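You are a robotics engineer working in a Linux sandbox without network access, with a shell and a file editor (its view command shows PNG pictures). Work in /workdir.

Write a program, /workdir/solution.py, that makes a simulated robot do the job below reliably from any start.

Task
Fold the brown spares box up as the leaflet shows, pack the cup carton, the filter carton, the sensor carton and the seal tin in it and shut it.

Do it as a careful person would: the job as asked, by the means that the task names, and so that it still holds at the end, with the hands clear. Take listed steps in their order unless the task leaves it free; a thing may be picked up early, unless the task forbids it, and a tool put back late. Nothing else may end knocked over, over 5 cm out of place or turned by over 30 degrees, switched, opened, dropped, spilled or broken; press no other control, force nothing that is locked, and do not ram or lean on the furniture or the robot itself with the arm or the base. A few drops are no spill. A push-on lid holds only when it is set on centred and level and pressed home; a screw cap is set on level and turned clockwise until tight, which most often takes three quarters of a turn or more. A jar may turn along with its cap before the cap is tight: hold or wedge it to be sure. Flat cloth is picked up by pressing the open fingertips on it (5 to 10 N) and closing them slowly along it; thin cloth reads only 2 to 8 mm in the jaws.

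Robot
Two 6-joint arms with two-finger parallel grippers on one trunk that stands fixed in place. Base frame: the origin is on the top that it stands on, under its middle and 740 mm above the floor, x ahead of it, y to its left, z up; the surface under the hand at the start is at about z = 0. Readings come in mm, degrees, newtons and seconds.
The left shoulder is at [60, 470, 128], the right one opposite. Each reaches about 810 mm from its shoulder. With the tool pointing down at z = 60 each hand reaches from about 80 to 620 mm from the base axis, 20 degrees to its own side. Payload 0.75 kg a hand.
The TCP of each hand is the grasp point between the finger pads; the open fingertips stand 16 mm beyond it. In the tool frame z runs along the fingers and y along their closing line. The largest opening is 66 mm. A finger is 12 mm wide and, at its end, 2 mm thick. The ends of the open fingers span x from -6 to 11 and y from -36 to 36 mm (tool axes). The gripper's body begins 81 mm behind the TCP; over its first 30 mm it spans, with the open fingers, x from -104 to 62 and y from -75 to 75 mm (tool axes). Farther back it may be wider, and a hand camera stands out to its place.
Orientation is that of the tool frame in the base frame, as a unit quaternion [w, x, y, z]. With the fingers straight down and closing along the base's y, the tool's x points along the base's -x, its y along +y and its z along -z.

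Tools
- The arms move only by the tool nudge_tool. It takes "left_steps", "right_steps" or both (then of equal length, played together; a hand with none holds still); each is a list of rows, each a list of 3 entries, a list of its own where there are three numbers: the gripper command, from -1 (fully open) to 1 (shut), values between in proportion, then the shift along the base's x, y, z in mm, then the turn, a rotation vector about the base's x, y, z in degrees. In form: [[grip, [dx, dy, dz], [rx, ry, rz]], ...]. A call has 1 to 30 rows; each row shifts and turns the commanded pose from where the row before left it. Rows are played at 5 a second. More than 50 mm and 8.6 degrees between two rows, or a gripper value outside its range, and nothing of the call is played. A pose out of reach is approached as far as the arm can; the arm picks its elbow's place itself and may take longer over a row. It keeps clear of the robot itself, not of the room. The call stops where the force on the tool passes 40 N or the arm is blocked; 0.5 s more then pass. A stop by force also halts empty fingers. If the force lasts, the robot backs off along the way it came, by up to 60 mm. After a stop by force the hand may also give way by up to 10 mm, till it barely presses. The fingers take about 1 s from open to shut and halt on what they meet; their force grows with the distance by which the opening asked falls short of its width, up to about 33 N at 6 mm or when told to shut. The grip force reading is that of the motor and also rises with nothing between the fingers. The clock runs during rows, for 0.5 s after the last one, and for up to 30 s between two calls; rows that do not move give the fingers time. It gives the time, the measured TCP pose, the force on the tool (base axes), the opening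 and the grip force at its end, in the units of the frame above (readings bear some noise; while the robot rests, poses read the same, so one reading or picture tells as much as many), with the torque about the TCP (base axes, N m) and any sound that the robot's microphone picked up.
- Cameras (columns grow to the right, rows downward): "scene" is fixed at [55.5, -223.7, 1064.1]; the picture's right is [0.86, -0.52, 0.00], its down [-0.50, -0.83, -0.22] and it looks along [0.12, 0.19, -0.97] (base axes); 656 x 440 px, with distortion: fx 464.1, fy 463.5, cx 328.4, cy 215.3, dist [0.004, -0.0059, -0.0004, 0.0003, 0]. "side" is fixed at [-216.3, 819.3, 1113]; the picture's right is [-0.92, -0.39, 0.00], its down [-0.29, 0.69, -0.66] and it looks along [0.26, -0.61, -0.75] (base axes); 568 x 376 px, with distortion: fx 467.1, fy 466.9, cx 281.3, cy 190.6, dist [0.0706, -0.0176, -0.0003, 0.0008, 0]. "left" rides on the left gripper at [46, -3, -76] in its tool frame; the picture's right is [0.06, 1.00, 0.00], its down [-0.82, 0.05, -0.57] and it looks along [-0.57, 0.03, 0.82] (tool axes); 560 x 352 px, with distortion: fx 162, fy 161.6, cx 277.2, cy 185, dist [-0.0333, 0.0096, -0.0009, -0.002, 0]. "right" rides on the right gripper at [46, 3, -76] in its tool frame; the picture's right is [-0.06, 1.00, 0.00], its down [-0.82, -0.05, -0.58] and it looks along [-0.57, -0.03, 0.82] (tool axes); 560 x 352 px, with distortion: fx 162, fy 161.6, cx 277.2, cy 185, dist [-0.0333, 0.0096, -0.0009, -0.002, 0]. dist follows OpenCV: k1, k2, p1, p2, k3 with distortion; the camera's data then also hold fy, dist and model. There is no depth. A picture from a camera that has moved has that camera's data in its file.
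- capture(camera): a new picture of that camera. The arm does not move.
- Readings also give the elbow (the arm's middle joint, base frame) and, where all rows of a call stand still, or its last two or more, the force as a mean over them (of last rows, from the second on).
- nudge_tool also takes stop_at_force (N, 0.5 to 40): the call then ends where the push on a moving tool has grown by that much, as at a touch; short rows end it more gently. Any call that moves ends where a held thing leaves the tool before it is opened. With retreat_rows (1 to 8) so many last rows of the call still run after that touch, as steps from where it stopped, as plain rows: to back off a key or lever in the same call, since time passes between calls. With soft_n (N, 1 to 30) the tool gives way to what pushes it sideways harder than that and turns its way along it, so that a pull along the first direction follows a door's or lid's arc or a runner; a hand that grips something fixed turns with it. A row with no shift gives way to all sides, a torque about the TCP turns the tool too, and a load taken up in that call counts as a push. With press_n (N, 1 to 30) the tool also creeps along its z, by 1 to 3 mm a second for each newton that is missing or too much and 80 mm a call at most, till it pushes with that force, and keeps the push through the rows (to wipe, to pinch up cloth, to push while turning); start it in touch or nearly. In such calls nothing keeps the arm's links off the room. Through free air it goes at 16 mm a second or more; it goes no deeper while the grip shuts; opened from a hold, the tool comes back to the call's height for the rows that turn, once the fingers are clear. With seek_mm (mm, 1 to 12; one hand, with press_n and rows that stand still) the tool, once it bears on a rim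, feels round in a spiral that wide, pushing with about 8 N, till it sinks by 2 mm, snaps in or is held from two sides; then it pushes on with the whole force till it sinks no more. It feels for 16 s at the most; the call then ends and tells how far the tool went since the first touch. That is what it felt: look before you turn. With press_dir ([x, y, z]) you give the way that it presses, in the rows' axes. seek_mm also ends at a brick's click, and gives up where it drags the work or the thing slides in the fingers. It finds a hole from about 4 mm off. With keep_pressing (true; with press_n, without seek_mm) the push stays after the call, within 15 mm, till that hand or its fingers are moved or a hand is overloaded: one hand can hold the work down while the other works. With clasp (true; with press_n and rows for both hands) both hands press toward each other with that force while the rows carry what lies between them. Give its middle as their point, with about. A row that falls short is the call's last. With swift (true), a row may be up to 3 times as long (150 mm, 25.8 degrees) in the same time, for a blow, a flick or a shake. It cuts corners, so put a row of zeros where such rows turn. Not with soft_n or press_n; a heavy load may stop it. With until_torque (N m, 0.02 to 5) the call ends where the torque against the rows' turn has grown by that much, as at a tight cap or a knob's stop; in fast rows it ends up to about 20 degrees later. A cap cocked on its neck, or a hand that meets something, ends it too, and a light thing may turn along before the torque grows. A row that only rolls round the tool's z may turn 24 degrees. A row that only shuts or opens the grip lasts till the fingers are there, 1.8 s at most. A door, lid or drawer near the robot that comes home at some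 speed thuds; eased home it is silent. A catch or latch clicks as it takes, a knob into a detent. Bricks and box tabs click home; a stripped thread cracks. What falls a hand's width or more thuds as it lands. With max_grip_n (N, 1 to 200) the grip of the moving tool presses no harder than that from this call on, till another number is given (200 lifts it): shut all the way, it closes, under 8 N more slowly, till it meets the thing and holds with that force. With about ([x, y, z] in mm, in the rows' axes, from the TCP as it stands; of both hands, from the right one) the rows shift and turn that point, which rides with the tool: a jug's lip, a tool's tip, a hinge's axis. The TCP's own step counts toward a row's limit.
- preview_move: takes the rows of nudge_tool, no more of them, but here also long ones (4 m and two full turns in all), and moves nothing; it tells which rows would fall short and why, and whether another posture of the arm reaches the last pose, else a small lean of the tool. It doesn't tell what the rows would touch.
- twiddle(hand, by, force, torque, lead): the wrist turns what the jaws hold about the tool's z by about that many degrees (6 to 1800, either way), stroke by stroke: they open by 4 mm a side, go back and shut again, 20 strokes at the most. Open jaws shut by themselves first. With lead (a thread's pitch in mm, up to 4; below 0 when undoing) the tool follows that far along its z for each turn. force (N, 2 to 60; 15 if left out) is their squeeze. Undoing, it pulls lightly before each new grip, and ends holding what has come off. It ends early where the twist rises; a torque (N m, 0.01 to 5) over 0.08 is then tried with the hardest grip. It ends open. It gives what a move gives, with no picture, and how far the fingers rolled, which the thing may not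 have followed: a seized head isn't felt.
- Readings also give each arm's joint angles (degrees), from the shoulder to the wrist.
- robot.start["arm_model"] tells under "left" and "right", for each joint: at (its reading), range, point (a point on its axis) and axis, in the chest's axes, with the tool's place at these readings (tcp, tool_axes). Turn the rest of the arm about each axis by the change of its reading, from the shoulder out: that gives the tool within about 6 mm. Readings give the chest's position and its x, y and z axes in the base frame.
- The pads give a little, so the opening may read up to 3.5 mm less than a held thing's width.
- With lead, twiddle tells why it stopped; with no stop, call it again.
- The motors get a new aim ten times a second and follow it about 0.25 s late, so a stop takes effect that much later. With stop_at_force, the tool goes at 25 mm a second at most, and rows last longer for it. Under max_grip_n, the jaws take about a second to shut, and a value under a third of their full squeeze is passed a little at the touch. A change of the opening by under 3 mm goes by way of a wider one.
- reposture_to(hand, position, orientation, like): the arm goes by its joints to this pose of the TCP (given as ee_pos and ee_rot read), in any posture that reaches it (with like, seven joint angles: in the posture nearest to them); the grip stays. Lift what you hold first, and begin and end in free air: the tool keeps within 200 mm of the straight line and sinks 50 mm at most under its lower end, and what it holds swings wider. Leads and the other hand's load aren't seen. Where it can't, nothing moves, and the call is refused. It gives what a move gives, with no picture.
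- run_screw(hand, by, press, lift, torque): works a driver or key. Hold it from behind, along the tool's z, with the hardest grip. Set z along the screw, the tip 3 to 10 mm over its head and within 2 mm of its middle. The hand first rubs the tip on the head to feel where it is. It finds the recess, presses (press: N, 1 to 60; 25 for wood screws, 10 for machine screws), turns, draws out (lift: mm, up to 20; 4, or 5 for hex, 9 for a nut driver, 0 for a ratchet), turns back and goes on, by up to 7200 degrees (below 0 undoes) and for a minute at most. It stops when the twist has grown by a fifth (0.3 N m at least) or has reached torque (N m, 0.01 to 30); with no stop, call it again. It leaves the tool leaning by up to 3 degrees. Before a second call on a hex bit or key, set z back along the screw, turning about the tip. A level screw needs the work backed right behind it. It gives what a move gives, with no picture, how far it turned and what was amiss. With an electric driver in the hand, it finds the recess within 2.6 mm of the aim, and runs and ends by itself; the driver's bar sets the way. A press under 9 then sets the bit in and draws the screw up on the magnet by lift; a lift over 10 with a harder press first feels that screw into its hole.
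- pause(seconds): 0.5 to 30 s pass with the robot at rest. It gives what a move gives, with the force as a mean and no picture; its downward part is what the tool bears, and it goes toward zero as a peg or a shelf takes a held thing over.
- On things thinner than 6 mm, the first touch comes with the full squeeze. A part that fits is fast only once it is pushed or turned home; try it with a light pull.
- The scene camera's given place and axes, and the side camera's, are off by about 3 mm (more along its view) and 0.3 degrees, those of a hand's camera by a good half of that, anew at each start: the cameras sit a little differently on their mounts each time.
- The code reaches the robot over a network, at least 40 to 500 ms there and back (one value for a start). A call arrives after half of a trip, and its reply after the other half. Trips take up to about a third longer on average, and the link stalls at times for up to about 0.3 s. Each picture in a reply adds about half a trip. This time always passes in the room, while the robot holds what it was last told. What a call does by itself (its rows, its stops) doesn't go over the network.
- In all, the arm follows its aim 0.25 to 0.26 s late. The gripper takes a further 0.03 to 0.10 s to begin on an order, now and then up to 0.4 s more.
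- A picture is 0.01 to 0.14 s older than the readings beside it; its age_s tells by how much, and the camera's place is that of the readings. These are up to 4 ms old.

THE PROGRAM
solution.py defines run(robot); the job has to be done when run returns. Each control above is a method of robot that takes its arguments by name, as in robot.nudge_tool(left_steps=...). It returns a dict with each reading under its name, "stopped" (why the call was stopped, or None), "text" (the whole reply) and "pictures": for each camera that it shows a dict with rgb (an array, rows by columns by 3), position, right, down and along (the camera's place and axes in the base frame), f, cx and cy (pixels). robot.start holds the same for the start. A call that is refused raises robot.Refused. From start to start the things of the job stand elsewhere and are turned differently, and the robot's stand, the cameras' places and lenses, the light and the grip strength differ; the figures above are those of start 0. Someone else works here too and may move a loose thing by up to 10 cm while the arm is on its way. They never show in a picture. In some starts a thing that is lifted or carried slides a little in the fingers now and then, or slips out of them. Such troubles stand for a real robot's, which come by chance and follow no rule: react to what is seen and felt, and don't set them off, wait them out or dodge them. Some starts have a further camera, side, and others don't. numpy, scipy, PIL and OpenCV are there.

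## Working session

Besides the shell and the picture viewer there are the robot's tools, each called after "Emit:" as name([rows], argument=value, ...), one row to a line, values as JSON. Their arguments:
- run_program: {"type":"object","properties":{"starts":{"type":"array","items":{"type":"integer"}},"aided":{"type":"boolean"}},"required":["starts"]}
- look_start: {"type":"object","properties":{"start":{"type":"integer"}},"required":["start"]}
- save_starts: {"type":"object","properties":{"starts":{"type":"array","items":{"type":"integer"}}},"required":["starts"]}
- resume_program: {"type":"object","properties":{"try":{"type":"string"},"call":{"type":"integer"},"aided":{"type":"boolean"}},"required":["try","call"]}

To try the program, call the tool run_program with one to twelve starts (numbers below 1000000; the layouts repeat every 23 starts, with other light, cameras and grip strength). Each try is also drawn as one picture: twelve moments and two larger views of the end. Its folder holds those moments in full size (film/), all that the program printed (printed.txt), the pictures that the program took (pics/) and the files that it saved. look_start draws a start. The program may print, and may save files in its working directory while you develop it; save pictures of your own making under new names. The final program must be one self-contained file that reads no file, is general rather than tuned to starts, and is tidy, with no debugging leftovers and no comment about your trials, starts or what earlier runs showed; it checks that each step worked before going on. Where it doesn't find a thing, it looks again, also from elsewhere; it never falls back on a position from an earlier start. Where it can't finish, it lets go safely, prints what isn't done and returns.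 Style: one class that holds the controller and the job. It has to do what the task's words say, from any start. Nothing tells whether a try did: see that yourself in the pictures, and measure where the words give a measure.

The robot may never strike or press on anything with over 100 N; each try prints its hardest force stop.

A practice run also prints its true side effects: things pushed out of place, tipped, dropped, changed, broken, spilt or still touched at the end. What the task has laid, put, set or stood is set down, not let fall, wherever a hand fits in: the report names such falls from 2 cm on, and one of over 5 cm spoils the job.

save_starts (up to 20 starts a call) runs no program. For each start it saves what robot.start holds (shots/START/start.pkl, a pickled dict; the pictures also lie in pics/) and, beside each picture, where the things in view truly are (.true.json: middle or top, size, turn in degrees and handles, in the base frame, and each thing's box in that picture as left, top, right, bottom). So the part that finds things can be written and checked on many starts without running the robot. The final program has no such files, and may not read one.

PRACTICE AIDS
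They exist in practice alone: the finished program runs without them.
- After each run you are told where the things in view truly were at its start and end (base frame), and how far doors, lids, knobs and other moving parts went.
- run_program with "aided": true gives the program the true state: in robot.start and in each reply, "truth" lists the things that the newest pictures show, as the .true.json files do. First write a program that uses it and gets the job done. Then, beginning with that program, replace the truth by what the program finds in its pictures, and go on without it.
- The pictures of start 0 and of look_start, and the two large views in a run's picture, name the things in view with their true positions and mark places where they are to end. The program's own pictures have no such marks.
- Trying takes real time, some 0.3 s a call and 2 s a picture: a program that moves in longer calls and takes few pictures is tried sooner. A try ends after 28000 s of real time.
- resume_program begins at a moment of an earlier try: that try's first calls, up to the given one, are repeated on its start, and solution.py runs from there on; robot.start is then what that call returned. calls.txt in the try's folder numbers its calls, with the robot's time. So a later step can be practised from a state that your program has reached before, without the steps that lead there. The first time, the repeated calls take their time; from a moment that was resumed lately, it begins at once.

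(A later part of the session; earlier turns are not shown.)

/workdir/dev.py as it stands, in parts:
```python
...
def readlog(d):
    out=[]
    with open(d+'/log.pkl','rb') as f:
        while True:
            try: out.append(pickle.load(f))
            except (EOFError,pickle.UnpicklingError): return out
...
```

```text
truly, parts that move: brown spares box right front ear turns from 90 (shut) to 0 (open) degrees: -0 at the start, -18.1 to 139.1 on the way, 89.6 at the end; brown spares box wall top turns from 90 (shut) to 0 (open) degrees: -0 at the start, -0.2 to 98.5 on the way, 81.4 at the end; brown spares box front wall turns from 90 (shut) to 0 (open) degrees: -0 at the start, -0 to 90.7 on the way, 89.5 at the end; brown spares box inner wall turns from 90 (shut) to 0 (open) degrees: 0 at the start, 0 to 109.5 on the way, 97.7 at the end; brown spares box right side turns from 90 (shut) to 0 (open) degrees: 0 at the start, -0.1 to 142.6 on the way, 90.5 at the end; brown spares box left front ear turns from 90 (shut) to 0 (open) degrees: -0 at the start, -17.1 to 139.3 on the way, 89.6 at the end; brown spares box right back ear turns from 90 (shut) to 0 (open) degrees: 0 at the start, -18.1 to 138.5 on the way, 90 at the end; brown spares box back wall turns from 90 (shut) to 0 (open) degrees: -0 at the start, -1.6 to 90.5 on the way, 87.5 at the end

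start 240: the program ran to its end; ended at 1161 s after 586 calls; force stops 0; side effects: none; picture: runs/083_start240/film.png
truly, at the start (base frame, mm): brown spares box middle [216.0, 93.0, 2.0], turned 1.0 degrees; cup carton middle [227.0, -287.0, 15.0], turned 140.0 degrees; brown spares box inside top [216.0, 95.0, 3.0], turned 1.0 degrees; filter carton middle [164.0, -227.0, 14.0], turned 131.0 degrees; sensor carton middle [286.0, -226.0, 14.0], turned 133.0 degrees; seal tin middle [224.0, -165.0, 14.0], turned 136.0 degrees; leaflet middle [492.0, 107.0, 133.0], turned -85.0 degrees; brown spares box right front ear middle [338.0, -2.0, 2.0], turned to -0.0 degrees (shut 90.0, open 0.0); brown spares box right side middle [336.0, 96.0, 2.0], turned to 0.0 degrees (shut 90.0, open 0.0); brown spares box front wall middle [218.0, -3.0, 2.0], turned to -0.0 degrees (shut 90.0, open 0.0); brown spares box wall top middle [218.0, -30.0, 2.0], turned to -0.0 degrees (shut 90.0, open 0.0); brown spares box inner wall middle [219.0, -57.0, 2.0], turned to 0.0 degrees (shut 90.0, open 0.0); brown spares box right back ear middle [334.0, 191.0, 2.0], turned to 0.0 degrees (shut 90.0, open 0.0); brown spares box back wall middle [214.0, 189.0, 2.0], turned to -0.0 degrees (shut 90.0, open 0.0); brown spares box left front ear middle [97.0, -7.0, 2.0], turned to -0.0 degrees (shut 90.0, open 0.0); brown spares box right lid wing middle [322.0, 285.0, 2.0], turned to 0.0 degrees (shut 90.0, open 0.0)
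truly, at the end (base frame, mm): brown spares box middle [189.0, 3.0, 2.0], turned 5.0 degrees; brown spares box inside top [189.0, 4.0, 3.0], turned 5.0 degrees; leaflet middle [492.0, 107.0, 133.0], turned -85.0 degrees; spares tray middle [226.0, -226.0, 6.0], turned 136.0 degrees; brown spares box right back ear middle [253.0, 77.0, 25.0], turned to 89.4 degrees (shut 90.0, open 0.0); brown spares box wall top middle [195.0, -66.0, 50.0], turned to 83.9 degrees (shut 90.0, open 0.0); brown spares box front wall middle [195.0, -69.0, 26.0], turned to 89.4 degrees (shut 90.0, open 0.0); brown spares box back wall middle [183.0, 75.0, 26.0], turned to 87.5 degrees (shut 90.0, open 0.0); brown spares box inner wall middle [195.0, -62.0, 27.0], turned to 95.2 degrees (shut 90.0, open 0.0); brown spares box lid flap middle [194.0, -57.0, 26.0], turned to 85.5 degrees (shut 90.0, open 0.0); brown spares box right lid wing middle [279.0, 15.0, 29.0], turned to 95.3 degrees (shut 90.0, open 0.0); brown spares box right side middle [285.0, 11.0, 26.0], turned to 90.0 degrees (shut 90.0, open 0.0)
truly, parts that move: brown spares box right front ear turns from 90 (shut) to 0 (open) degrees: -0 at the start, -13.6 to 137.1 on the way, 89.6 at the end; brown spares box right side turns from 90 (shut) to 0 (open) degrees: 0 at the start, -0.1 to 141 on the way, 90 at the end; brown spares box front wall turns from 90 (shut) to 0 (open) degrees: -0 at the start, -0.1 to 90.7 on the way, 89.4 at the end; brown spares box wall top turns from 90 (shut) to 0 (open) degrees: -0 at the start, -0.1 to 98.7 on the way, 83.9 at the end; brown spares box inner wall turns from 90 (shut) to 0 (open) degrees: 0 at the start, 0 to 108.5 on the way, 95.2 at the end; brown spares box right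 back ear turns from 90 (shut) to 0 (open) degrees: 0 at the start, -13.6 to 138.3 on the way, 89.4 at the end; brown spares box back wall turns from 90 (shut) to 0 (open) degrees: -0 at the start, -1.4 to 90.6 on the way, 87.5 at the end; brown spares box left front ear turns from 90 (shut) to 0 (open) degrees: -0 at the start, -22.6 to 138.2 on the way, 89.6 at the end
Trying again to fold a side up: the side did not come up.

start 241: the program ran to its end; ended at 1098 s after 565 calls; force stops 0; side effects: none; picture: runs/083_start241/film.png
truly, at the start (base frame, mm): brown spares box middle [196.0, 145.0, 2.0], turned -2.0 degrees; cup carton middle [72.0, -310.0, 15.0], turned 122.0 degrees; brown spares box inside top [196.0, 146.0, 3.0], turned -2.0 degrees; filter carton middle [29.0, -234.0, 14.0], turned 113.0 degrees; sensor carton middle [146.0, -270.0, 14.0], turned 115.0 degrees; seal tin middle [106.0, -193.0, 14.0], turned 118.0 degrees; brown spares box right lid wing middle [312.0, 331.0, 2.0], turned to 0.0 degrees (shut 90.0, open 0.0); brown spares box lid flap middle [204.0, 417.0, 2.0], turned to 0.0 degrees (shut 90.0, open 0.0); brown spares box lid middle [201.0, 331.0, 2.0], turned to 0.0 degrees (shut 90.0, open 0.0); brown spares box right back ear middle [319.0, 236.0, 2.0], turned to 0.0 degrees (shut 90.0, open 0.0); spares tray middle [89.0, -252.0, 6.0], turned 118.0 degrees; brown spares box back wall middle [199.0, 240.0, 2.0], turned to -0.0 degrees (shut 90.0, open 0.0); leaflet middle [469.0, 114.0, 133.0], turned -85.0 degrees; brown spares box left lid wing middle [91.0, 337.0, 2.0], turned to 0.0 degrees (shut 90.0, open 0.0); brown spares box right side middle [316.0, 141.0, 2.0], turned to 0.0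 degrees (shut 90.0, open 0.0)
truly, at the end (base frame, mm): brown spares box middle [191.0, -12.0, 2.0], turned 2.0 degrees; brown spares box inside top [191.0, -11.0, 3.0], turned 2.0 degrees; leaflet middle [469.0, 114.0, 133.0], turned -85.0 degrees; brown spares box wall top middle [193.0, -81.0, 50.0], turned to 84.9 degrees (shut 90.0, open 0.0); brown spares box right back ear middle [259.0, 58.0, 26.0], turned to 89.5 degrees (shut 90.0, open 0.0); brown spares box front wall middle [193.0, -84.0, 26.0], turned to 89.4 degrees (shut 90.0, open 0.0); spares tray middle [89.0, -252.0, 6.0], turned 118.0 degrees; brown spares box inner wall middle [193.0, -77.0, 27.0], turned to 94.2 degrees (shut 90.0, open 0.0); brown spares box lid flap middle [193.0, -73.0, 23.0], turned to 85.4 degrees (shut 90.0, open 0.0); brown spares box back wall middle [189.0, 60.0, 26.0], turned to 88.4 degrees (shut 90.0, open 0.0)
truly, parts that move: brown spares box right lid wing turns from 90 (shut) to 0 (open) degrees: 0 at the start, 0 to 167.3 on the way, 99.6 at the end; brown spares box lid flap turns from 90 (shut) to 0 (open) degrees: 0 at the start, -22.6 to 110.7 on the way, 85.4 at the end; brown spares box lid turns from 90 (shut) to 0 (open) degrees: 0 at the start, -0.2 to 94.4 on the way, 94.4 at the end; brown spares box right back ear turns from 90 (shut) to 0 (open) degrees: 0 at the start, -16.4 to 138.4 on the way, 89.5 at the end; brown spares box back wall turns from 90 (shut) to 0 (open) degrees: -0 at the start, -1.2 to 90.6 on the way, 88.4 at the end; brown spares box left lid wing turns from 90 (shut) to 0 (open) degrees: 0 at the start, 0 to 164.9 on the way, 95.9 at the end; brown spares box right side turns from 90 (shut) to 0 (open) degrees: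 0 at the start, -0.1 to 142 on the way, 89.6 at the end; brown spares box right front ear turns from 90 (shut) to 0 (open) degrees: -0 at the start, -16.4 to 136.9 on the way, 89.6 at the end

start 242: the program ran to its end; ended at 1027 s after 554 calls; force stops 0; side effects: none; picture: runs/083_start242/film.png
truly, at the start (base frame, mm): brown spares box middle [201.0, 98.0, 2.0], turned -9.0 degrees; cup carton middle [191.0, -346.0, 15.0], turned 114.0 degrees; brown spares box inside top [201.0, 100.0, 3.0], turned -9.0 degrees; filter carton middle [161.0, -265.0, 14.0], turned 105.0 degrees; sensor carton middle [271.0, -317.0, 14.0], turned 107.0 degrees; seal tin middle [242.0, -235.0, 14.0], turned 110.0 degrees; brown spares box lid flap middle [242.0, 367.0, 2.0], turned to 0.0 degrees (shut 90.0, open 0.0); brown spares box right lid wing middle [338.0, 269.0, 2.0], turned to 0.0 degrees (shut 90.0, open 0.0); spares tray middle [217.0, -291.0, 6.0], turned 110.0 degrees; brown spares box lid middle [229.0, 282.0, 2.0], turned to 0.0 degrees (shut 90.0, open 0.0); leaflet middle [477.0, 147.0, 133.0], turned -98.0 degrees; brown spares box right back ear middle [334.0, 174.0, 2.0], turned to 0.0 degrees (shut 90.0, open 0.0); brown spares box left lid wing middle [120.0, 302.0, 2.0], turned to 0.0 degrees (shut 90.0, open 0.0); brown spares box back wall middle [215.0, 193.0, 2.0], turned to -0.0 degrees (shut 90.0, open 0.0)
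truly, at the end (base frame, mm): brown spares box middle [195.0, -16.0, 2.0], turned 3.0 degrees; brown spares box inside top [195.0, -14.0, 3.0], turned 3.0 degrees; leaflet middle [477.0, 147.0, 133.0], turned -98.0 degrees; spares tray middle [217.0, -291.0, 6.0], turned 110.0 degrees; brown spares box wall top middle [199.0, -84.0, 50.0], turned to 81.1 degrees (shut 90.0, open 0.0); brown spares box right back ear middle [261.0, 56.0, 26.0], turned to 89.4 degrees (shut 90.0, open 0.0); brown spares box front wall middle [199.0, -88.0, 26.0], turned to 89.5 degrees (shut 90.0, open 0.0); brown spares box inner wall middle [199.0, -81.0, 27.0], turned to 98.0 degrees (shut 90.0, open 0.0); brown spares box lid flap middle [198.0, -76.0, 25.0], turned to 85.3 degrees (shut 90.0, open 0.0); brown spares box back wall middle [191.0, 57.0, 26.0], turned to 87.5 degrees (shut 90.0, open 0.0); brown spares box right side middle [292.0, -11.0, 26.0], turned to 89.7 degrees (shut 90.0, open 0.0)
truly, parts that move: brown spares box lid flap turns from 90 (shut) to 0 (open) degrees: 0 at the start, -25 to 136.6 on the way, 85.3 at the end; brown spares box right lid wing turns from 90 (shut) to 0 (open) degrees: 0 at the start, 0 to 166.6 on the way, 97.6 at the end; brown spares box lid turns from 90 (shut) to 0 (open) degrees: 0 at the start, -0.2 to 94.5 on the way, 94.4 at the end; brown spares box right back ear turns from 90 (shut) to 0 (open) degrees: 0 at the start, -20.1 to 139.1 on the way, 89.4 at the end; brown spares box left lid wing turns from 90 (shut) to 0 (open) degrees: 0 at the start, 0 to 162.2 on the way, 95 at the end; brown spares box back wall turns from 90 (shut) to 0 (open) degrees: -0 at the start, -1.1 to 90.6 on the way, 87.5 at the end; brown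 spares box right side turns from 90 (shut) to 0 (open) degrees: 0 at the start, 0 to 143.3 on the way, 89.7 at the end; brown spares box left back ear turns from 90 (shut) to 0 (open) degrees: 0 at the start, -23 to 138 on the way, 89.4 at the end

start 243: the program ran to its end; ended at 1154 s after 552 calls; force stops 0; side effects: none; picture: runs/083_start243/film.png
truly, at the start (base frame, mm): brown spares box middle [168.0, 62.0, 2.0], turned 8.0 degrees; cup carton middle [159.0, -270.0, 15.0], turned 87.0 degrees; brown spares box inside top [168.0, 64.0, 3.0], turned 8.0 degrees; filter carton middle [169.0, -183.0, 14.0], turned 78.0 degrees; sensor carton middle [244.0, -280.0, 14.0], turned 80.0 degrees; seal tin middle [255.0, -194.0, 14.0], turned 83.0 degrees; brown spares box right front ear middle [301.0, -17.0, 2.0], turned to -0.0 degrees (shut 90.0, open 0.0); brown spares box right side middle [287.0, 79.0, 2.0], turned to 0.0 degrees (shut 90.0, open 0.0); brown spares box front wall middle [182.0, -33.0, 2.0], turned to -0.0 degrees (shut 90.0, open 0.0); brown spares box wall top middle [186.0, -60.0, 2.0], turned to -0.0 degrees (shut 90.0, open 0.0); brown spares box inner wall middle [190.0, -87.0, 2.0], turned to 0.0 degrees (shut 90.0, open 0.0); leaflet middle [483.0, 123.0, 133.0], turned -105.0 degrees; brown spares box right back ear middle [273.0, 174.0, 2.0], turned to 0.0 degrees (shut 90.0, open 0.0); brown spares box back wall middle [154.0, 157.0, 2.0], turned to -0.0 degrees (shut 90.0, open 0.0); brown spares box left front ear middle [63.0, -52.0, 2.0], turned to -0.0 degrees (shut 90.0, open 0.0); spares tray middle [207.0, -232.0, 6.0], turned 83.0 degrees
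truly, at the end (base frame, mm): brown spares box middle [189.0, -10.0, 2.0], turned 3.0 degrees; brown spares box inside top [189.0, -8.0, 3.0], turned 3.0 degrees; leaflet middle [483.0, 123.0, 133.0], turned -105.0 degrees; spares tray middle [207.0, -232.0, 6.0], turned 83.0 degrees; brown spares box wall top middle [193.0, -78.0, 50.0], turned to 81.1 degrees (shut 90.0, open 0.0); brown spares box right back ear middle [254.0, 63.0, 26.0], turned to 89.4 degrees (shut 90.0, open 0.0); brown spares box front wall middle [193.0, -81.0, 26.0], turned to 89.5 degrees (shut 90.0, open 0.0); brown spares box inner wall middle [192.0, -74.0, 27.0], turned to 97.9 degrees (shut 90.0, open 0.0); brown spares box lid flap middle [192.0, -70.0, 26.0], turned to 85.5 degrees (shut 90.0, open 0.0); brown spares box back wall middle [185.0, 63.0, 26.0], turned to 87.5 degrees (shut 90.0, open 0.0)
truly, parts that move: brown spares box right front ear turns from 90 (shut) to 0 (open) degrees: -0 at the start, -17.7 to 135.7 on the way, 89.6 at the end; brown spares box right side turns from 90 (shut) to 0 (open) degrees: 0 at the start, 0 to 142.4 on the way, 89.6 at the end; brown spares box front wall turns from 90 (shut) to 0 (open) degrees: -0 at the start, -0.1 to 90.7 on the way, 89.5 at the end; brown spares box wall top turns from 90 (shut) to 0 (open) degrees: -0 at the start, -0.2 to 98.1 on the way, 81.1 at the end; brown spares box inner wall turns from 90 (shut) to 0 (open) degrees: 0 at the start, 0 to 106.9 on the way, 97.9 at the end; brown spares box right back ear turns from 90 (shut) to 0 (open) degrees: 0 at the start, -17.7 to 139 on the way, 89.4 at the end; brown spares box back wall turns from 90 (shut) to 0 (open) degrees: -0 at the start, -1.1 to 90.6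 on the way, 87.5 at the end; brown spares box left front ear turns from 90 (shut) to 0 (open) degrees: -0 at the start, -23.5 to 137.1 on the way, 89.6 at the end

start 253: the program ran to its end; ended at 1298 s after 608 calls; force stops 0; side effects: none; picture: runs/083_start253/film.png
truly, at the start (base frame, mm): brown spares box middle [159.0, 139.0, 2.0], turned 18.0 degrees; cup carton middle [87.0, -313.0, 15.0], turned 79.0 degrees; brown spares box inside top [158.0, 140.0, 3.0], turned 18.0 degrees; filter carton middle [108.0, -228.0, 14.0], turned 70.0 degrees; sensor carton middle [169.0, -335.0, 14.0], turned 72.0 degrees; seal tin middle [192.0, -251.0, 14.0], turned 75.0 degrees; brown spares box inner wall middle [204.0, -4.0, 2.0], turned to 0.0 degrees (shut 90.0, open 0.0); brown spares box right front ear middle [303.0, 82.0, 2.0], turned to -0.0 degrees (shut 90.0, open 0.0); brown spares box wall top middle [196.0, 21.0, 2.0], turned to -0.0 degrees (shut 90.0, open 0.0); brown spares box front wall middle [188.0, 47.0, 2.0], turned to -0.0 degrees (shut 90.0, open 0.0); leaflet middle [486.0, 77.0, 133.0], turned -90.0 degrees; brown spares box right side middle [274.0, 175.0, 2.0], turned to 0.0 degrees (shut 90.0, open 0.0); brown spares box left front ear middle [73.0, 9.0, 2.0], turned to -0.0 degrees (shut 90.0, open 0.0); brown spares box left side middle [44.0, 102.0, 2.0], turned to 0.0 degrees (shut 90.0, open 0.0); brown spares box right back ear middle [245.0, 266.0, 2.0], turned to 0.0 degrees (shut 90.0, open 0.0); brown spares box back wall middle [130.0, 230.0, 2.0], turned to -0.0 degrees (shut 90.0, open 0.0)
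truly, at the end (base frame, mm): brown spares box middle [196.0, -13.0, 2.0], turned 2.0 degrees; brown spares box inside top [196.0, -12.0, 3.0], turned 2.0 degrees; leaflet middle [486.0, 77.0, 133.0], turned -90.0 degrees; spares tray middle [140.0, -283.0, 6.0], turned 75.0 degrees; brown spares box wall top middle [199.0, -82.0, 50.0], turned to 80.9 degrees (shut 90.0, open 0.0); brown spares box right back ear middle [263.0, 58.0, 25.0], turned to 89.4 degrees (shut 90.0, open 0.0); brown spares box front wall middle [199.0, -85.0, 26.0], turned to 89.5 degrees (shut 90.0, open 0.0); brown spares box inner wall middle [199.0, -78.0, 27.0], turned to 98.2 degrees (shut 90.0, open 0.0); brown spares box lid flap middle [199.0, -74.0, 28.0], turned to 86.2 degrees (shut 90.0, open 0.0); brown spares box back wall middle [193.0, 59.0, 26.0], turned to 87.5 degrees (shut 90.0, open 0.0); brown spares box right side middle [292.0, -9.0, 26.0], turned to 90.1 degrees (shut 90.0, open 0.0); brown spares box right lid wing middle [285.0, -5.0, 30.0], turned to 98.7 degrees (shut 90.0, open 0.0)
truly, parts that move: brown spares box inner wall turns from 90 (shut) to 0 (open) degrees: 0 at the start, 0 to 108.3 on the way, 98.2 at the end; brown spares box right front ear turns from 90 (shut) to 0 (open) degrees: -0 at the start, -16.9 to 136.6 on the way, 89.6 at the end; brown spares box wall top turns from 90 (shut) to 0 (open) degrees: -0 at the start, -0.2 to 98.6 on the way, 80.9 at the end; brown spares box front wall turns from 90 (shut) to 0 (open) degrees: -0 at the start, -0 to 90.7 on the way, 89.5 at the end; brown spares box right side turns from 90 (shut) to 0 (open) degrees: 0 at the start, -0.2 to 142.1 on the way, 90.1 at the end; brown spares box left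 front ear turns from 90 (shut) to 0 (open) degrees: -0 at the start, -21.5 to 136.2 on the way, 89.6 at the end; brown spares box left side turns from 90 (shut) to 0 (open) degrees: 0 at the start, 0 to 143.8 on the way, 89.7 at the end; brown spares box right back ear turns from 90 (shut) to 0 (open) degrees: 0 at the start, -16.9 to 137.9 on the way, 89.4 at the end
Trying again to fold a side up: the finger did not find the slit beside the ear.
```

```bash
cd /workdir
cat > tmp/nudge.py <<'EOF'
import sys; sys.path.insert(0,'/workdir')
from dev import *
for d in sorted(glob.glob('runs/'+sys.argv[1]+'*')):
    L=readlog(d); last={}; out=[]
    for i,e in enumerate(L):
        for t in e[2].get('truth',[]):
            if t['name'] in ('leaflet','spares tray'):
                c=np.array(t['centre'][:2])
                if t['name'] in last and np.linalg.norm(c-last[t['name']][0])>1.5: out.append(f"{t['name']} {last[t['name']][1]}-{i} {c-last[t['name']][0]} {[w[0] for w in e[4]][:4]}")
                if t['name'] not in last or np.linalg.norm(c-last[t['name']][0])>1.5: last[t['name']]=(c,i)
                else: last[t['name']]=(last[t['name']][0],i)
    print(d[5:],'press_rim' if any(w[0]=='press_rim' for e in L for w in e[4]) else '',*out,sep='\n   ' if out else ' ')
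EOF
python3 tmp/nudge.py 083; for s in 233 240 253; do echo == $s; grep -B14 -A8 TROUBLE runs/083_start$s/out.txt | cut -c1-170; done
```

```text
083_start232 
083_start233
   
   spares tray 341-371 [-1. -2.] ['fold_wing', 'prepare', 'approach', 'make_room']
   spares tray 376-410 [ 0. -2.] ['bring_box', 'draw_box', 'prepare', 'approach']
   spares tray 449-450 [-2.  0.] ['pack', 'carry', 'move']
083_start234 
083_start235 
083_start236
   
   spares tray 454-455 [-2. -2.] ['pack', 'carry', 'move']
083_start238 press_rim
083_start239
   
   leaflet 32-68 [3. 0.] ['fold_side', 'prepare', 'approach', 'travel']
083_start240 
083_start241 
083_start242 
083_start243 
083_start253 
== 233
[271]   look l [-3.9  2.5 -1.7] moved 1 cpu 0.6 dbox [1.6 1.3 0.4] be+ 77/88
[271]   done back 38/40 lid 30/28
[271] STEP 11 fold_wing - t 568 box [194.6 -14.7   2.4]
[271] make_room [194.6 -14.7   2.4] (np.float64(17.51853748516639), array([206.6,   0.3, -12.6]))
[273] choose right 20.0 (1,) None
[279]   look r [-0.1 -0.4 -0.4] moved 1 cpu 0.2 dbox [ 1.8  1.7 -0.5] be+ 77/87
[288]   look r [0.8 4.1 1.1] moved 4 cpu 0.2 dbox [ 2.6  0.6 -0.3] be+ 77/87
[288] choose left 20.0 (1, 28) [0. 0.]
[296]   look l [ 1.6  0.2 -1.2] moved 1 cpu 0.2 dbox [ 2.8  1.3 -0.1] be+ 77/87
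[302] make_room [204.8  -2.7 -12.1] (np.float64(62.36974582101294), array([204.8,  -2.7,  -7.1]))
[303] choose right 20.0 (1,) None
[309]   look r [ 0.6  2.3 -1.4] moved 3 cpu 0.2 dbox [1.6 0.6 0.1] back 36/40 flap 1/-10 be+ 77/87
[318]   look r [0.6 3.6 1.3] moved 3 cpu 0.2 dbox [ 1.8  0.2 -0.8] flap 1/-10 be+ 77/87
[318] choose left -inf None None
[318] TROUBLE the left hand has no room for its work
[324]   look moved 1 cpu 0.5 dbox [ 1.7  1.3 -0.6] flap 1/-10 be+ 77/87 w- 75/83
[326]   look for cup carton scene 0.93 122 -289 (56.0, 38.0, 22.0)
[326]   look for cup carton scene 0.64 123 -279 (56.0, 22.0, 38.0)
[326]   look for cup carton scene 0.66 108 -274 (38.0, 22.0, 56.0)
[326]   look for filter carton scene 0.93 51 -238 (54.0, 34.0, 20.0)
[326]   look for filter carton scene 0.63 50 -235 (54.0, 20.0, 34.0)
[326]   look for filter carton scene 0.67 39 -222 (34.0, 20.0, 54.0)
[326]   look for sensor carton scene 0.85 173 -220 (52.0, 32.0, 20.0)
== 240
[44] STOP stopped in row 24 (left hand): the held thing left the tool; the commanded pose is now the measured one [('fold_side', 17), ('start_side', 19), ('move', 4)]
[45] STOP stopped in row 1 (left hand): the held thing left the tool; the commanded pose is now the measured one [('fold_side', 17), ('start_side', 19), ('move', 4)]
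[52]   look l [-1.9  1.8 -0.4] moved 2 cpu 0.3 dbox [5.7 2.5 0.1] 
[52] choose left 17.0 (1, 25.0) None
[57]   look l [ 1.1  2.  -1.4] moved 0 cpu 0.1 dbox [5.6 2.1 0.1] 
[68]   look l [ 0.2 -2.8 -0.7] moved 2 cpu 0.3 dbox [ 5.1  2.6 -0.2] 
[68]   done s+ 86/83
[68] STEP 3 fold_side - t 124 box [219.1  92.6   1.8]
[68] choose left 14.0 (1,) None
[72]   look l [0.9 1.7 1.9] moved 0 cpu 0.1 dbox [ 4.8  2.4 -0.2] 
[74]   peck [-95.4  96.1   2.9] 4.0 65.9
[76]   peck [-99.5  96.6   0.7] 2.9 57.8
[78] STOP stopped in row 8 (left hand): the held thing left the tool; the commanded pose is now the measured one [('fold_side', 17), ('start_side', 19), ('move', 4)]
[85]   look l [3.5 1.5 0.7] moved 2 cpu 0.3 dbox [5.  2.4 0.3] 
[85] TROUBLE the side did not come up
[96]   look moved 0 cpu 0.2 dbox [5.  1.4 0.3] 
[98]   look for cup carton scene 0.95 232 -285 (56.0, 38.0, 22.0)
[98]   look for cup carton scene 0.68 226 -284 (56.0, 22.0, 38.0)
[98]   look for cup carton scene 0.68 212 -275 (38.0, 22.0, 56.0)
[98]   look for filter carton scene 0.93 169 -225 (54.0, 34.0, 20.0)
[98]   look for filter carton scene 0.72 166 -224 (54.0, 20.0, 34.0)
[98]   look for filter carton scene 0.61 156 -214 (34.0, 20.0, 54.0)
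[98]   look for sensor carton scene 0.93 292 -224 (52.0, 32.0, 20.0)
== 253
[97]   done s+ 86/84
[97] STEP 3 fold_side - t 201 box [206.3  93.2   1.5]
[97] choose left 14.0 (1,) None
[101]   look l [ 1.   1.1 -0.2] moved 0 cpu 0.1 dbox [ 0.8  0.2 -0.4] 
[103]   peck [-92.7  99.    3.2] 4.0 66.0
[105]   peck [-99.4  96.8   2.7] 3.2 52.9
[107]   peck [-98.3  96.8   3.2] 3.2 54.6
[109]   peck [-99.7  97.1   2. ] 3.2 50.8
[111]   peck [-102.4   97.7    3. ] 3.2 47.7
[113]   peck [-101.    96.9    2.5] 3.2 50.6
[115]   peck [-95.4  97.4   2.8] 3.2 59.0
[117]   peck [-97.8  96.9   2.8] 3.2 55.0
[119]   peck [-96.9  96.3   2.8] 3.2 56.4
[121]   peck [-101.3   96.4    2.8] 3.2 50.0
[122] TROUBLE the finger did not find the slit beside the ear
[133]   look moved 0 cpu 0.2 dbox [ 1.2  0.4 -0.5] 
[135]   look for cup carton scene 0.9 88 -313 (56.0, 38.0, 22.0)
[135]   look for cup carton scene 0.62 79 -309 (56.0, 22.0, 38.0)
[135]   look for cup carton scene 0.66 84 -324 (38.0, 22.0, 56.0)
[135]   look for filter carton scene 0.91 110 -229 (54.0, 34.0, 20.0)
[135]   look for filter carton scene 0.62 103 -225 (54.0, 20.0, 34.0)
[135]   look for filter carton scene 0.66 114 -211 (34.0, 20.0, 54.0)
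[135]   look for sensor carton scene 0.83 171 -336 (52.0, 32.0, 20.0)
```

```bash
cd /workdir && cat src/f_lid.py src/d_zseat.py
```

```text
    # ------------------------------------------------------------------ the lid

    def floor_spots(self, *rows):
        """Spots of the floor, at these y, on which a hand may hold the box down: once there are spares, only between them."""
        return list(product((0.0,) if self.packed else (-30.0, 0.0, 30.0), rows))

    def raise_back(self):
        """Tips the box forward to get at the flap, then pulls the back wall up by it."""
        def plan(closing):
            def at(back, lid, flap, opening=0.0, away=0.0, pull=0.0):
                rotation = aim([0.0, -1.0, 0.0], np.array([0, 0, closing]))
                stop = Stop(np.array([50.0, 266.0 + away, 1.5]), rotation, 0, opening, (0.0, pull, 0.0))
                return self.carried("flap", stop, {"back": back, "lid": lid, "flap": flap})
            first = [self.tipped(at(self.angle("back") - 1.0, self.angle("lid") - 1.0, self.angle("flap") + 22.0, opening, away), -72.0, 15.0)
                     for opening, away in ((OPENING, 60.0), (OPENING, 0.0), (0.0, 0.0))]
            return (first + [at(12, 14, 12)] + [at(*angles, pull=5.0) for angles in ((19, 22, 6), (30, 28, 6), (45, 30, 6), (62, 30, 0), (78, 30, -8))]
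                    + [at(60, 24, 4), at(44, 16, 0), at(44, 16, 0, 40.0), at(44, 16, 0, 40.0, 60.0)])

        if self.angle("back") > 24.0:
            return
        for sign in "+-" if self.tries % 2 else "":
            self.fold_ear("back", sign)
        self.withdraw("right")
        stops = self.prepare("left", plan)
        self.tip_box("right", -72.0, 15.0)
        self.move("left", stops[1:2], 10.0, True)
        self.move("left", stops[2:3] * 4)
        self.check_grip("left", "flap")
        self.set_down("right")
        self.move("left", stops[3:9], 8.0)
        self.wait(6)
        self.check_grip("left", "flap")
        self.move("left", stops[9:], 12.0)
        self.assume({"back": 37.0, "lid": 14.0})
        self.release("right")
        self.look("left", doubtful=["back", "lid", "flap"])
        if self.angle("back") < 24.0:
            raise Trouble("the back wall does not stay up")

    def behind_lid(self, closing, across, back, lid, away=0.0):
        """The upper finger bears on the lid; as the lid comes down, the lower one comes to lie on the back wall."""
        lever = max(np.interp(lid, [30.0, 66.0], [38.0, 58.0]), (60.0 - 48.0 * np.sin(np.radians(back))) / np.sin(np.radians(np.clip(back + lid, 30.0, 90.0))))
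        tip = self.carried("lid", Stop(np.array([0.0, 119.5 + lever, -1.0]), np.eye(3), 0, 0.0), {"back": back, "lid": lid}).point
        rise, run = tip[2] - 40.0, 72.0 - tip[1]
        tilt = min(np.interp(back + lid, [60.0, 110.0], [54.0, 45.0]), np.degrees(np.arctan2(rise, run)))
        opening = np.clip(rise / np.sin(np.radians(tilt)), 56.0, 64.0)
        return Stop(tip + [0.0, away, 0.0], lean(across, tilt, [0, -closing, 0]), closing, opening)

    def back_plan(self, closing, across):
        """Pushes the back wall up against the ears."""
        back, lid = self.angle("back"), self.angle("lid")
        return ([self.behind_lid(closing, across, back, lid, away) for away in (50.0, 10.0)]
                + [self.behind_lid(closing, across, angle, lid) for angle in np.linspace(back, 92.0, 5)])

    def square_back(self):
        stops = self.prepare("left", self.back_plan, LEANS, self.floor_spots(-20.0, -42.0), [{"back": 90.0, "lid": self.angle("lid") + 8.0}])
        self.move("left", stops[1:], 8.0)
        self.wait(6)
        self.move("left", stops[-2::-1], 12.0)
        self.assume({"back": 44.0})
        self.look("left", doubtful=["back", "lid"])
        if self.angle("back") < 30.0:
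            raise Trouble("the back wall does not stay up")

    def fold_wing(self, sign):
        """Twists a wing past square by its top corner, then presses it nearly flat on the lid between the fingers."""
        name, s = "wing" + sign, float(sign + "1")
        spots = self.floor_spots(0.0, 25.0)

        def twisting(closing, tilt):
            rotation = aim([-s * np.sin(np.radians(tilt)), -np.cos(np.radians(tilt)), 0.0], np.array([0, 0, closing]))

            def at(angle, opening, back=0.0):
                return self.carried(name, Stop(np.array([116.0 * s, 213.0, 1.5]) - back * rotation[:, 2], rotation, 0, opening), {name: angle})
            now = self.angle(name)
            return ([at(now, 45.0, 55.0), at(now, 45.0), at(now, 0.0)] + [at(angle, 0.0) for angle in np.linspace(now, 143, 8)[1:]]
                    + [at(110, 0.0), at(82, 0.0), at(82, 22.0), at(82, 22.0, 50.0)])

        def pressing(closing, tilt):
            def at(angle, extra=0.0, back=0.0):
                half = np.radians(90.0 - angle / 2)
                inward, across = np.array([-s * np.cos(half), 0.0, np.sin(half)]), np.array([s * np.sin(half), 0.0, np.cos(half)])
                rotation = aim(np.sin(np.radians(tilt)) * inward - [0.0, np.cos(np.radians(tilt)), 0.0], closing * across)
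                reach = 30.0 - 6.0 * np.cos(np.radians(tilt)) * np.cos(half)
                point = np.array([92.0 * s, 208.0, 1.5]) + inward * (27.0 * np.cos(half) - 4.0) - back * rotation[:, 2]
                return self.carried("lid", Stop(point, rotation, 0, min(2 * reach * np.sin(half) + 3.0 + extra, OPENING)), {})
            now = self.angle(name)
            return ([at(now, 16.0, 48.0), at(now, 16.0)] + [at(angle) for angle in np.linspace(now, 168, 8)]
                    + [at(130, 4.0), at(100, 14.0), at(100, 14.0, 46.0)])

        if self.angle(name) < 74.0:
            self.twist("left", name, self.prepare("left", twisting, list(product((1, -1), (28, 36, 45))), spots), 83.0)
        stops = self.prepare("left", pressing, list(product((1, -1), (33, 42))), spots)
        self.move("left", stops[1:2], 15.0, True)
        self.move("left", stops[2:10], 7.0)
        self.wait(7)
        self.move("left", stops[10:], 12.0)
        self.assume({name: 95.0})
        if self.look("left", doubtful=[name]) > 12.0 or self.angle(name) < 89.0:
            raise Trouble("a wing does not stay square")

    def fold_flap(self):
        """Twists the flap a little past square. It keeps enough spring to hold the shut lid."""
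        def plan(closing, tilt):
            rotation = aim([np.sin(np.radians(tilt)), -np.cos(np.radians(tilt)), 0.0], np.array([0, 0, closing]))

            def at(angle, opening, away=0.0):
                give = np.interp(angle, [60.0, 105.0], [0.0, 5.0])
                stop = Stop(np.array([40.0, 268.0, 1.5]) - away * rotation[:, 2], rotation, 0, opening)
                return self.carried("flap", stop, {"flap": angle, "back": self.angle("back") - give, "lid": self.angle("lid") - give})
            now = self.angle("flap")
            return ([at(now, 50.0, 48.0), at(now, 50.0), at(now, 0.0)] + [at(angle, 0.0) for angle in np.linspace(now, 110, 8)[1:]]
                    + [at(85, 0.0), at(62, 0.0), at(62, 24.0), at(62, 24.0, 42.0)])

        self.twist("left", "flap", self.prepare("left", plan, list(product((1, -1), (40, 25, -25, -40))), self.floor_spots(-20.0, 10.0)), 61.0)
        self.look("left", doubtful=["flap"])
        if self.angle("flap") < 48.0:
            raise Trouble("the flap does not stay bent")

    def on_flap(self, closing, across, lid, flap, away=0.0):
        """The shut fingers on the outer face of the flap."""
        tip = self.carried("flap", Stop(np.array([0.0, 280.0, -1.0]), np.eye(3), 0, 0.0), {"back": 89.0, "lid": lid, "flap": flap}).point
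        rotation = lean(across, -45, [0, closing, 0])
        return Stop(tip - away * rotation[:, 2], rotation, 0, 0.0)

    def lid_felt(self, closing):
        """The lid's angle on the upright back wall, from where the left hand's upper finger bears on it."""
        _, y, z = self.fingertip("left", closing) - [0.0, 71.0, 49.5]
        return np.degrees(np.arctan2(z, y)) - 88.0

    def shut(self):
        """Pushes the lid most of the way down against a backstop, tucks the flap in and presses the lid home."""
        def backstop(closing, across):
            stop = Stop(np.array([0.0, -75.5, 28.0]), lean(across, -42, [closing, 0, 0]), 0, 50.0)
            return [stop._replace(point=stop.point + shift) for shift in ([0.0, -45.0, 38.0], [0.0, -10.0, 0.0], 0.0)]

        def lowering(*option):
            return self.back_plan(*option) + [self.behind_lid(*option, 91.0, lid) for lid in (25, 40, 50, 70, 89)
                                              if lid > min(self.angle("lid"), 49.0)]

        def tucking(*option):
            lid, flap = self.angle("back") + self.angle("lid") - 90.0, self.angle("flap")
            return ([self.on_flap(*option, lid, flap, away) for away in (45.0, 5.0)]
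                    + [self.on_flap(*option, lid, angle) for angle in np.linspace(flap + 5.0, 123.0, 6)]
                    + [self.on_flap(*option, angle, 123.0) for angle in np.linspace(lid, 79.0, 6)[1:]]
                    + [self.on_flap(*option, 79.0, 123.0, away) for away in (14.0, 45.0)])

        for sign in "-+":
            if self.tries and self.angle("lid") < 60.0 and (self.tries == 2 or self.angle("wing" + sign) < 89.0):
                self.fold_wing(sign)
        self.bring_box(self.seat("lid"), 17.0)
        if self.angle("flap") < 48.0:
            self.fold_flap()
        self.withdraw("left")
        brace = self.prepare("right", backstop, LEANS)
        self.move("right", brace[1:], 8.0, True)
        self.look()
        option = self.approach("left", lowering, LEANS)
        self.move("left", lowering(*option)[1:-2], 7.0)
        asked = 50.0 + np.clip(61.0 - 2.0 * self.tries - self.lid_felt(option[0]), 0.0, 16.0)
        self.move("left", [self.behind_lid(*option, 91.0, asked)], 4.0)
        self.move("right", brace[1::-1], 12.0, True)
        self.assume({"back": 90.5, "lid": self.lid_felt(option[0]), "back ear+": 90.0, "back ear-": 90.0})
        self.loosen(lid=[3.0])
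        tuck = self.prepare("right", tucking, LEANS)
        lid = self.angle("back") + self.angle("lid") - 90.5
        if lid > 71.0:
            raise Trouble("the lid came down too far for the flap")
        self.move("right", tuck[1:2], 8.0, True)
        self.move("right", tuck[2:8], 3.0)
        for angle, stop in zip(np.linspace(asked, 81.0 - np.clip(lid - asked, 0.0, 8.0), 6)[1:], tuck[8:13]):
            self.move_both(self.behind_lid(*option, 91.0, angle), stop, 3.0)
        self.move("left", [self.behind_lid(*option, 91.0, 85.0 - np.clip(lid - asked, 0.0, 4.0))], 3.0)
        self.move("right", tuck[13:], 4.0)
        self.press_home(self.behind_lid(*option, 91.0, 89.0), tuck[-1])

    def press_home(self, left, right):
        """Pushes the tucked lid down with the left hand, looks at it, and presses its front edge home with the right hand."""
        self.move("left", [left], 3.0)
        self.wait(4)
        self.move("left", [left._replace(point=left.point + shift, opening=OPENING) for shift in ([0.0, 3.0, 10.0], [0.0, 25.0, 70.0])], 6.0)
        self.assume({"back": 88.5, "lid": 92.0, "flap": 88.0})
        self.look("left", "right", doubtful=["lid", "flap"])
        if self.angle("back") + self.angle("lid") < 168.0 or self.angle("flap") < 65.0:
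            raise Trouble("the lid is not shut")
        above, home = (right._replace(point=np.array([0.0, -42.0, height])) for height in (80.0, 50.0))
        self.move("right", [above], 12.0, True)
        self.move("right", [home, home._replace(push=(0.0, 0.0, -8.0))], 4.0)
        self.wait(4)
        height = self.fingertip("right")[2]
        self.move("right", [above], 6.0)
        if height > 62.0:
            raise Trouble("the lid does not go home")

    # ------------------------------------------------------------------ getting ready

    def begin(self):
        """Finds out which way the blank lies, and takes over the arms where they stand."""
        pictures = self.robot.start["pictures"]
        share, pose = self.find_box([self.view_of(name, pictures[name]) for name in self.fixed])
        self.mirrored = bool(np.cos(np.radians(pose[2])) < 0.0)
        self.read(self.robot.start)
        views = [self.view_of(name, pictures[name]) for name in self.fixed]
        self.assume({"box": self.find_box(views)[1]})
        for view in views:
            self.find_leaflet(view)
        for hand in HANDS:
            self.reposture(hand, self.joints[hand] - np.radians([0.0, 2.0, 0.0, 0.0, 0.0, 0.0]))
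        self.park()
        views = [self.capture(name) for name in self.fixed]
        share, pose = self.find_box(views)
        if share < 0.4 or abs(pose[2]) > 90.0:
            raise Trouble("the flat blank is not to be seen")
        self.assume({"box": pose})
        self.fit(views)
        for view in views if self.leaflet else views + [self.capture(hand) for hand in HANDS]:
            self.find_leaflet(view)
        self.survey(views)

    def park(self):
        """Swings both arms aside, the one that is farther in first."""
        for hand in sorted(HANDS, key=lambda hand: -self.goal[hand][0]):
            self.withdraw(hand, 20.0)

    def survey(self, views, names=SPARES, least=0.66):
        """Looks for spares all over the table, in one picture after the other."""
        for name in names:
            any(self.find_spare(name, view, np.array([170.0, -170.0]), 320.0, least) for view in views)

    def calibrate(self, hand):
        """Looks at the blank from a few postures, to learn where the hand truly is for its readings."""
        views = []
        for u, tilt, roll in ((0.0, 25, 75), (50.0, 8, 0), (20.0, 20, -75), (20.0, 30, 20)):
            spot = (u, 20.0 - 80.0 * SIGN[hand])
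            stop = Stop(np.array([*spot, 125.0]), self.homeward(hand, spot, tilt, 0, roll), 0, OPENING)
            if len(views) < 3 and self.swept(hand, [stop])[1] > 25.0:
                self.travel(hand, self.posture(hand, stop), OPENING)
                views.append(self.capture(hand))
                self.see_fingers(views[-1])
        self.withdraw(hand, 20.0)
        if not views or self.look() > 10.0:
            raise Trouble("the blank could not be looked at from near by")
        kept = (self.state, self.cover)
        self.fit(views, (30, 22, 15, 10, 6, 4, 3, 2))
        if self.mismatch(views) > 0.04 * (1 + self.tries):
            self.state, self.cover = kept
            raise Trouble(f"the {self.real(hand)} hand's pictures do not suit the blank")

    def gaps(self, corners, pose):
        """How far these corners of the box would stay, at a pose, from the pole, the tray and the leaflet."""
        points = corners @ about(2, np.radians(pose[2])).T + [*pose[:2], 0.0]
        gaps = [np.hypot(points[:, 0], points[:, 1]).min() - 50.0]
        gaps += [np.linalg.norm(points[:, :2] - middle, axis=1).min() - 55.0
                 for name, (middle, *_) in self.spares.items() if name not in self.packed and not self.in_box(name)]
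        return np.array(gaps + [self.off_leaflet(points).min()])

    def seat(self, stage):
        """The pose near the best one for a stage of the work that leaves room to the things around."""
        best, yaws = SEATS[stage]
        corners = np.array([[*corner, 0.0] for name in PANELS for corner in self.outline(name)])
        if self.clicks:
            corners = corners[(corners[:, 1] > 69.0) | (np.abs(corners[:, :2]) < [97.0, 72.0]).all(1)]

        def cost(pose):
            return 6.0 * np.square(np.maximum(18.0 - self.gaps(corners, pose), 0.0)).sum() + self.offset(pose, np.array(best)) ** 2

        return min(map(np.array, product(np.arange(175.0, 221.0, 5.0), best[1] + np.arange(-15.0, 21.0, 5.0), yaws)), key=cost)

    def make_room(self, hand, plans):
        """Where all of these plans are cramped, brings the box to the nearest pose that gives one of them room."""
        start, best = self.state[SLOT["box"]].copy(), (0.0, None)
        corners = self.placed(self.frames(local=True))[0]

        def room(pose):
            self.assume({"box": pose})
            return max(self.swept(hand, plan)[1] for plan in plans)

        if room(start) > 4.0:
            return
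        shifts = product(range(-24, 25, 12), range(-30, 31, 15), range(-15, 26, 5))
        for pose in sorted((start + shift for shift in shifts), key=lambda pose: self.offset(pose, start)):
            if best[0] < 16.0 and pose[0] < 222.0 and self.gaps(corners, pose).min() > 6.0 and room(pose - [0, 0, 2.5]) > best[0]:
                best = max(best, (min(room(pose - [0, 0, 2.5]), room(pose + [0, 0, 2.5])), pose), key=lambda entry: entry[0])
        self.assume({"box": start})
        self.log("make_room", start, best)
        if best[1] is not None:
            self.bring_box(best[1], 6.0)

    def slide_blank(self, target):
        """Presses on the blank with both hands and slides it to a pose."""
        start, ways = self.state[SLOT["box"]].copy(), []
        for hand, spots in (("left", product((60.0, 0.0), (220.0, 160.0, 100.0, 50.0))), ("right", product((40.0,), (-150.0, -95.0, -45.0, 0.0)))):
            holds = self.holds(hand, spots, [{}])
            self.assume({"box": target})
            ends = [self.swept(hand, [stop, stop._replace(point=stop.point - 60.0 * stop.rotation[:, 2])])[1] for stop, _, _ in holds]
            self.assume({"box": start})
            ways.append([(stop, balls, min(room, end)) for (stop, balls, room), end in zip(holds, ends) if min(room, end) > 0.0])
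        room, *stops = max(((min(left[2], right[2], self.apart(left[1], right[1]), 15.0) + 0.01 * (left[0].point[1] - right[0].point[1]),
                             left[0], right[0]) for left, right in product(*ways)), key=lambda entry: entry[0], default=(-np.inf,))
        self.log("slide", np.round(room), [stop.point for stop in stops])
        if room < 0.0:
            return
        for hand, stop in zip(HANDS, stops):
            self.hold(hand, stop, 17.0)
        for pose in np.linspace(start, target, int(self.offset(start, target) / 25.0) + 2)[1:]:
            before = [self.place(*stop[:4])[0] for stop in stops]
            self.assume({"box": pose})
            ways = [self.box_pose()[1].T @ unit(self.place(*stop[:4])[0] - old) for stop, old in zip(stops, before)]
            self.move_both(*[stop._replace(push=5.0 * way - [0.0, 0.0, 17.0]) for stop, way in zip(stops, ways)], 6.0)
        for hand in HANDS:
            self.let_go(hand)

    def draw_box(self, target):
        """Pinches the front wall with a hand that reaches it, and draws the box to a pose."""
        def plan(closing):
            pinch = Stop(np.array([0.0, -68.2, 28.0]), lean(0, 0, [0, closing, 0]), 0, 0.0)
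            return [pinch._replace(point=pinch.point + [0.0, 0.0, 50.0], opening=34.0), pinch._replace(opening=34.0), pinch]

        hand = "right" if any(self.swept("right", plan(closing))[0] for closing in (1, -1)) else "left"
        self.withdraw(OTHER[hand])
        stops = self.prepare(hand, plan)
        self.move(hand, stops[1:2], 15.0, True)
        self.move(hand, stops[2:] * 4)
        self.check_grip(hand, "front wall", 10.0)
        self.assume({"box": target})
        self.move(hand, stops[2:], 9.0)
        self.release(hand, 34.0)

    def bring_box(self, target, tolerance):
        """Brings the box to a pose, unless it is as near to it as the tolerance."""
        for limit in (tolerance, min(tolerance + 4.0, 11.0), 14.0):
            if self.offset(self.state[SLOT["box"]], target) < limit:
                return
            (self.draw_box if self.clicks else self.slide_blank)(target)
            self.loosen(box=[8.0, 8.0, 4.0])
            self.look("right")
        if self.offset(self.state[SLOT["box"]], target) > 25.0:
            raise Trouble("the box does not slide into place")
```

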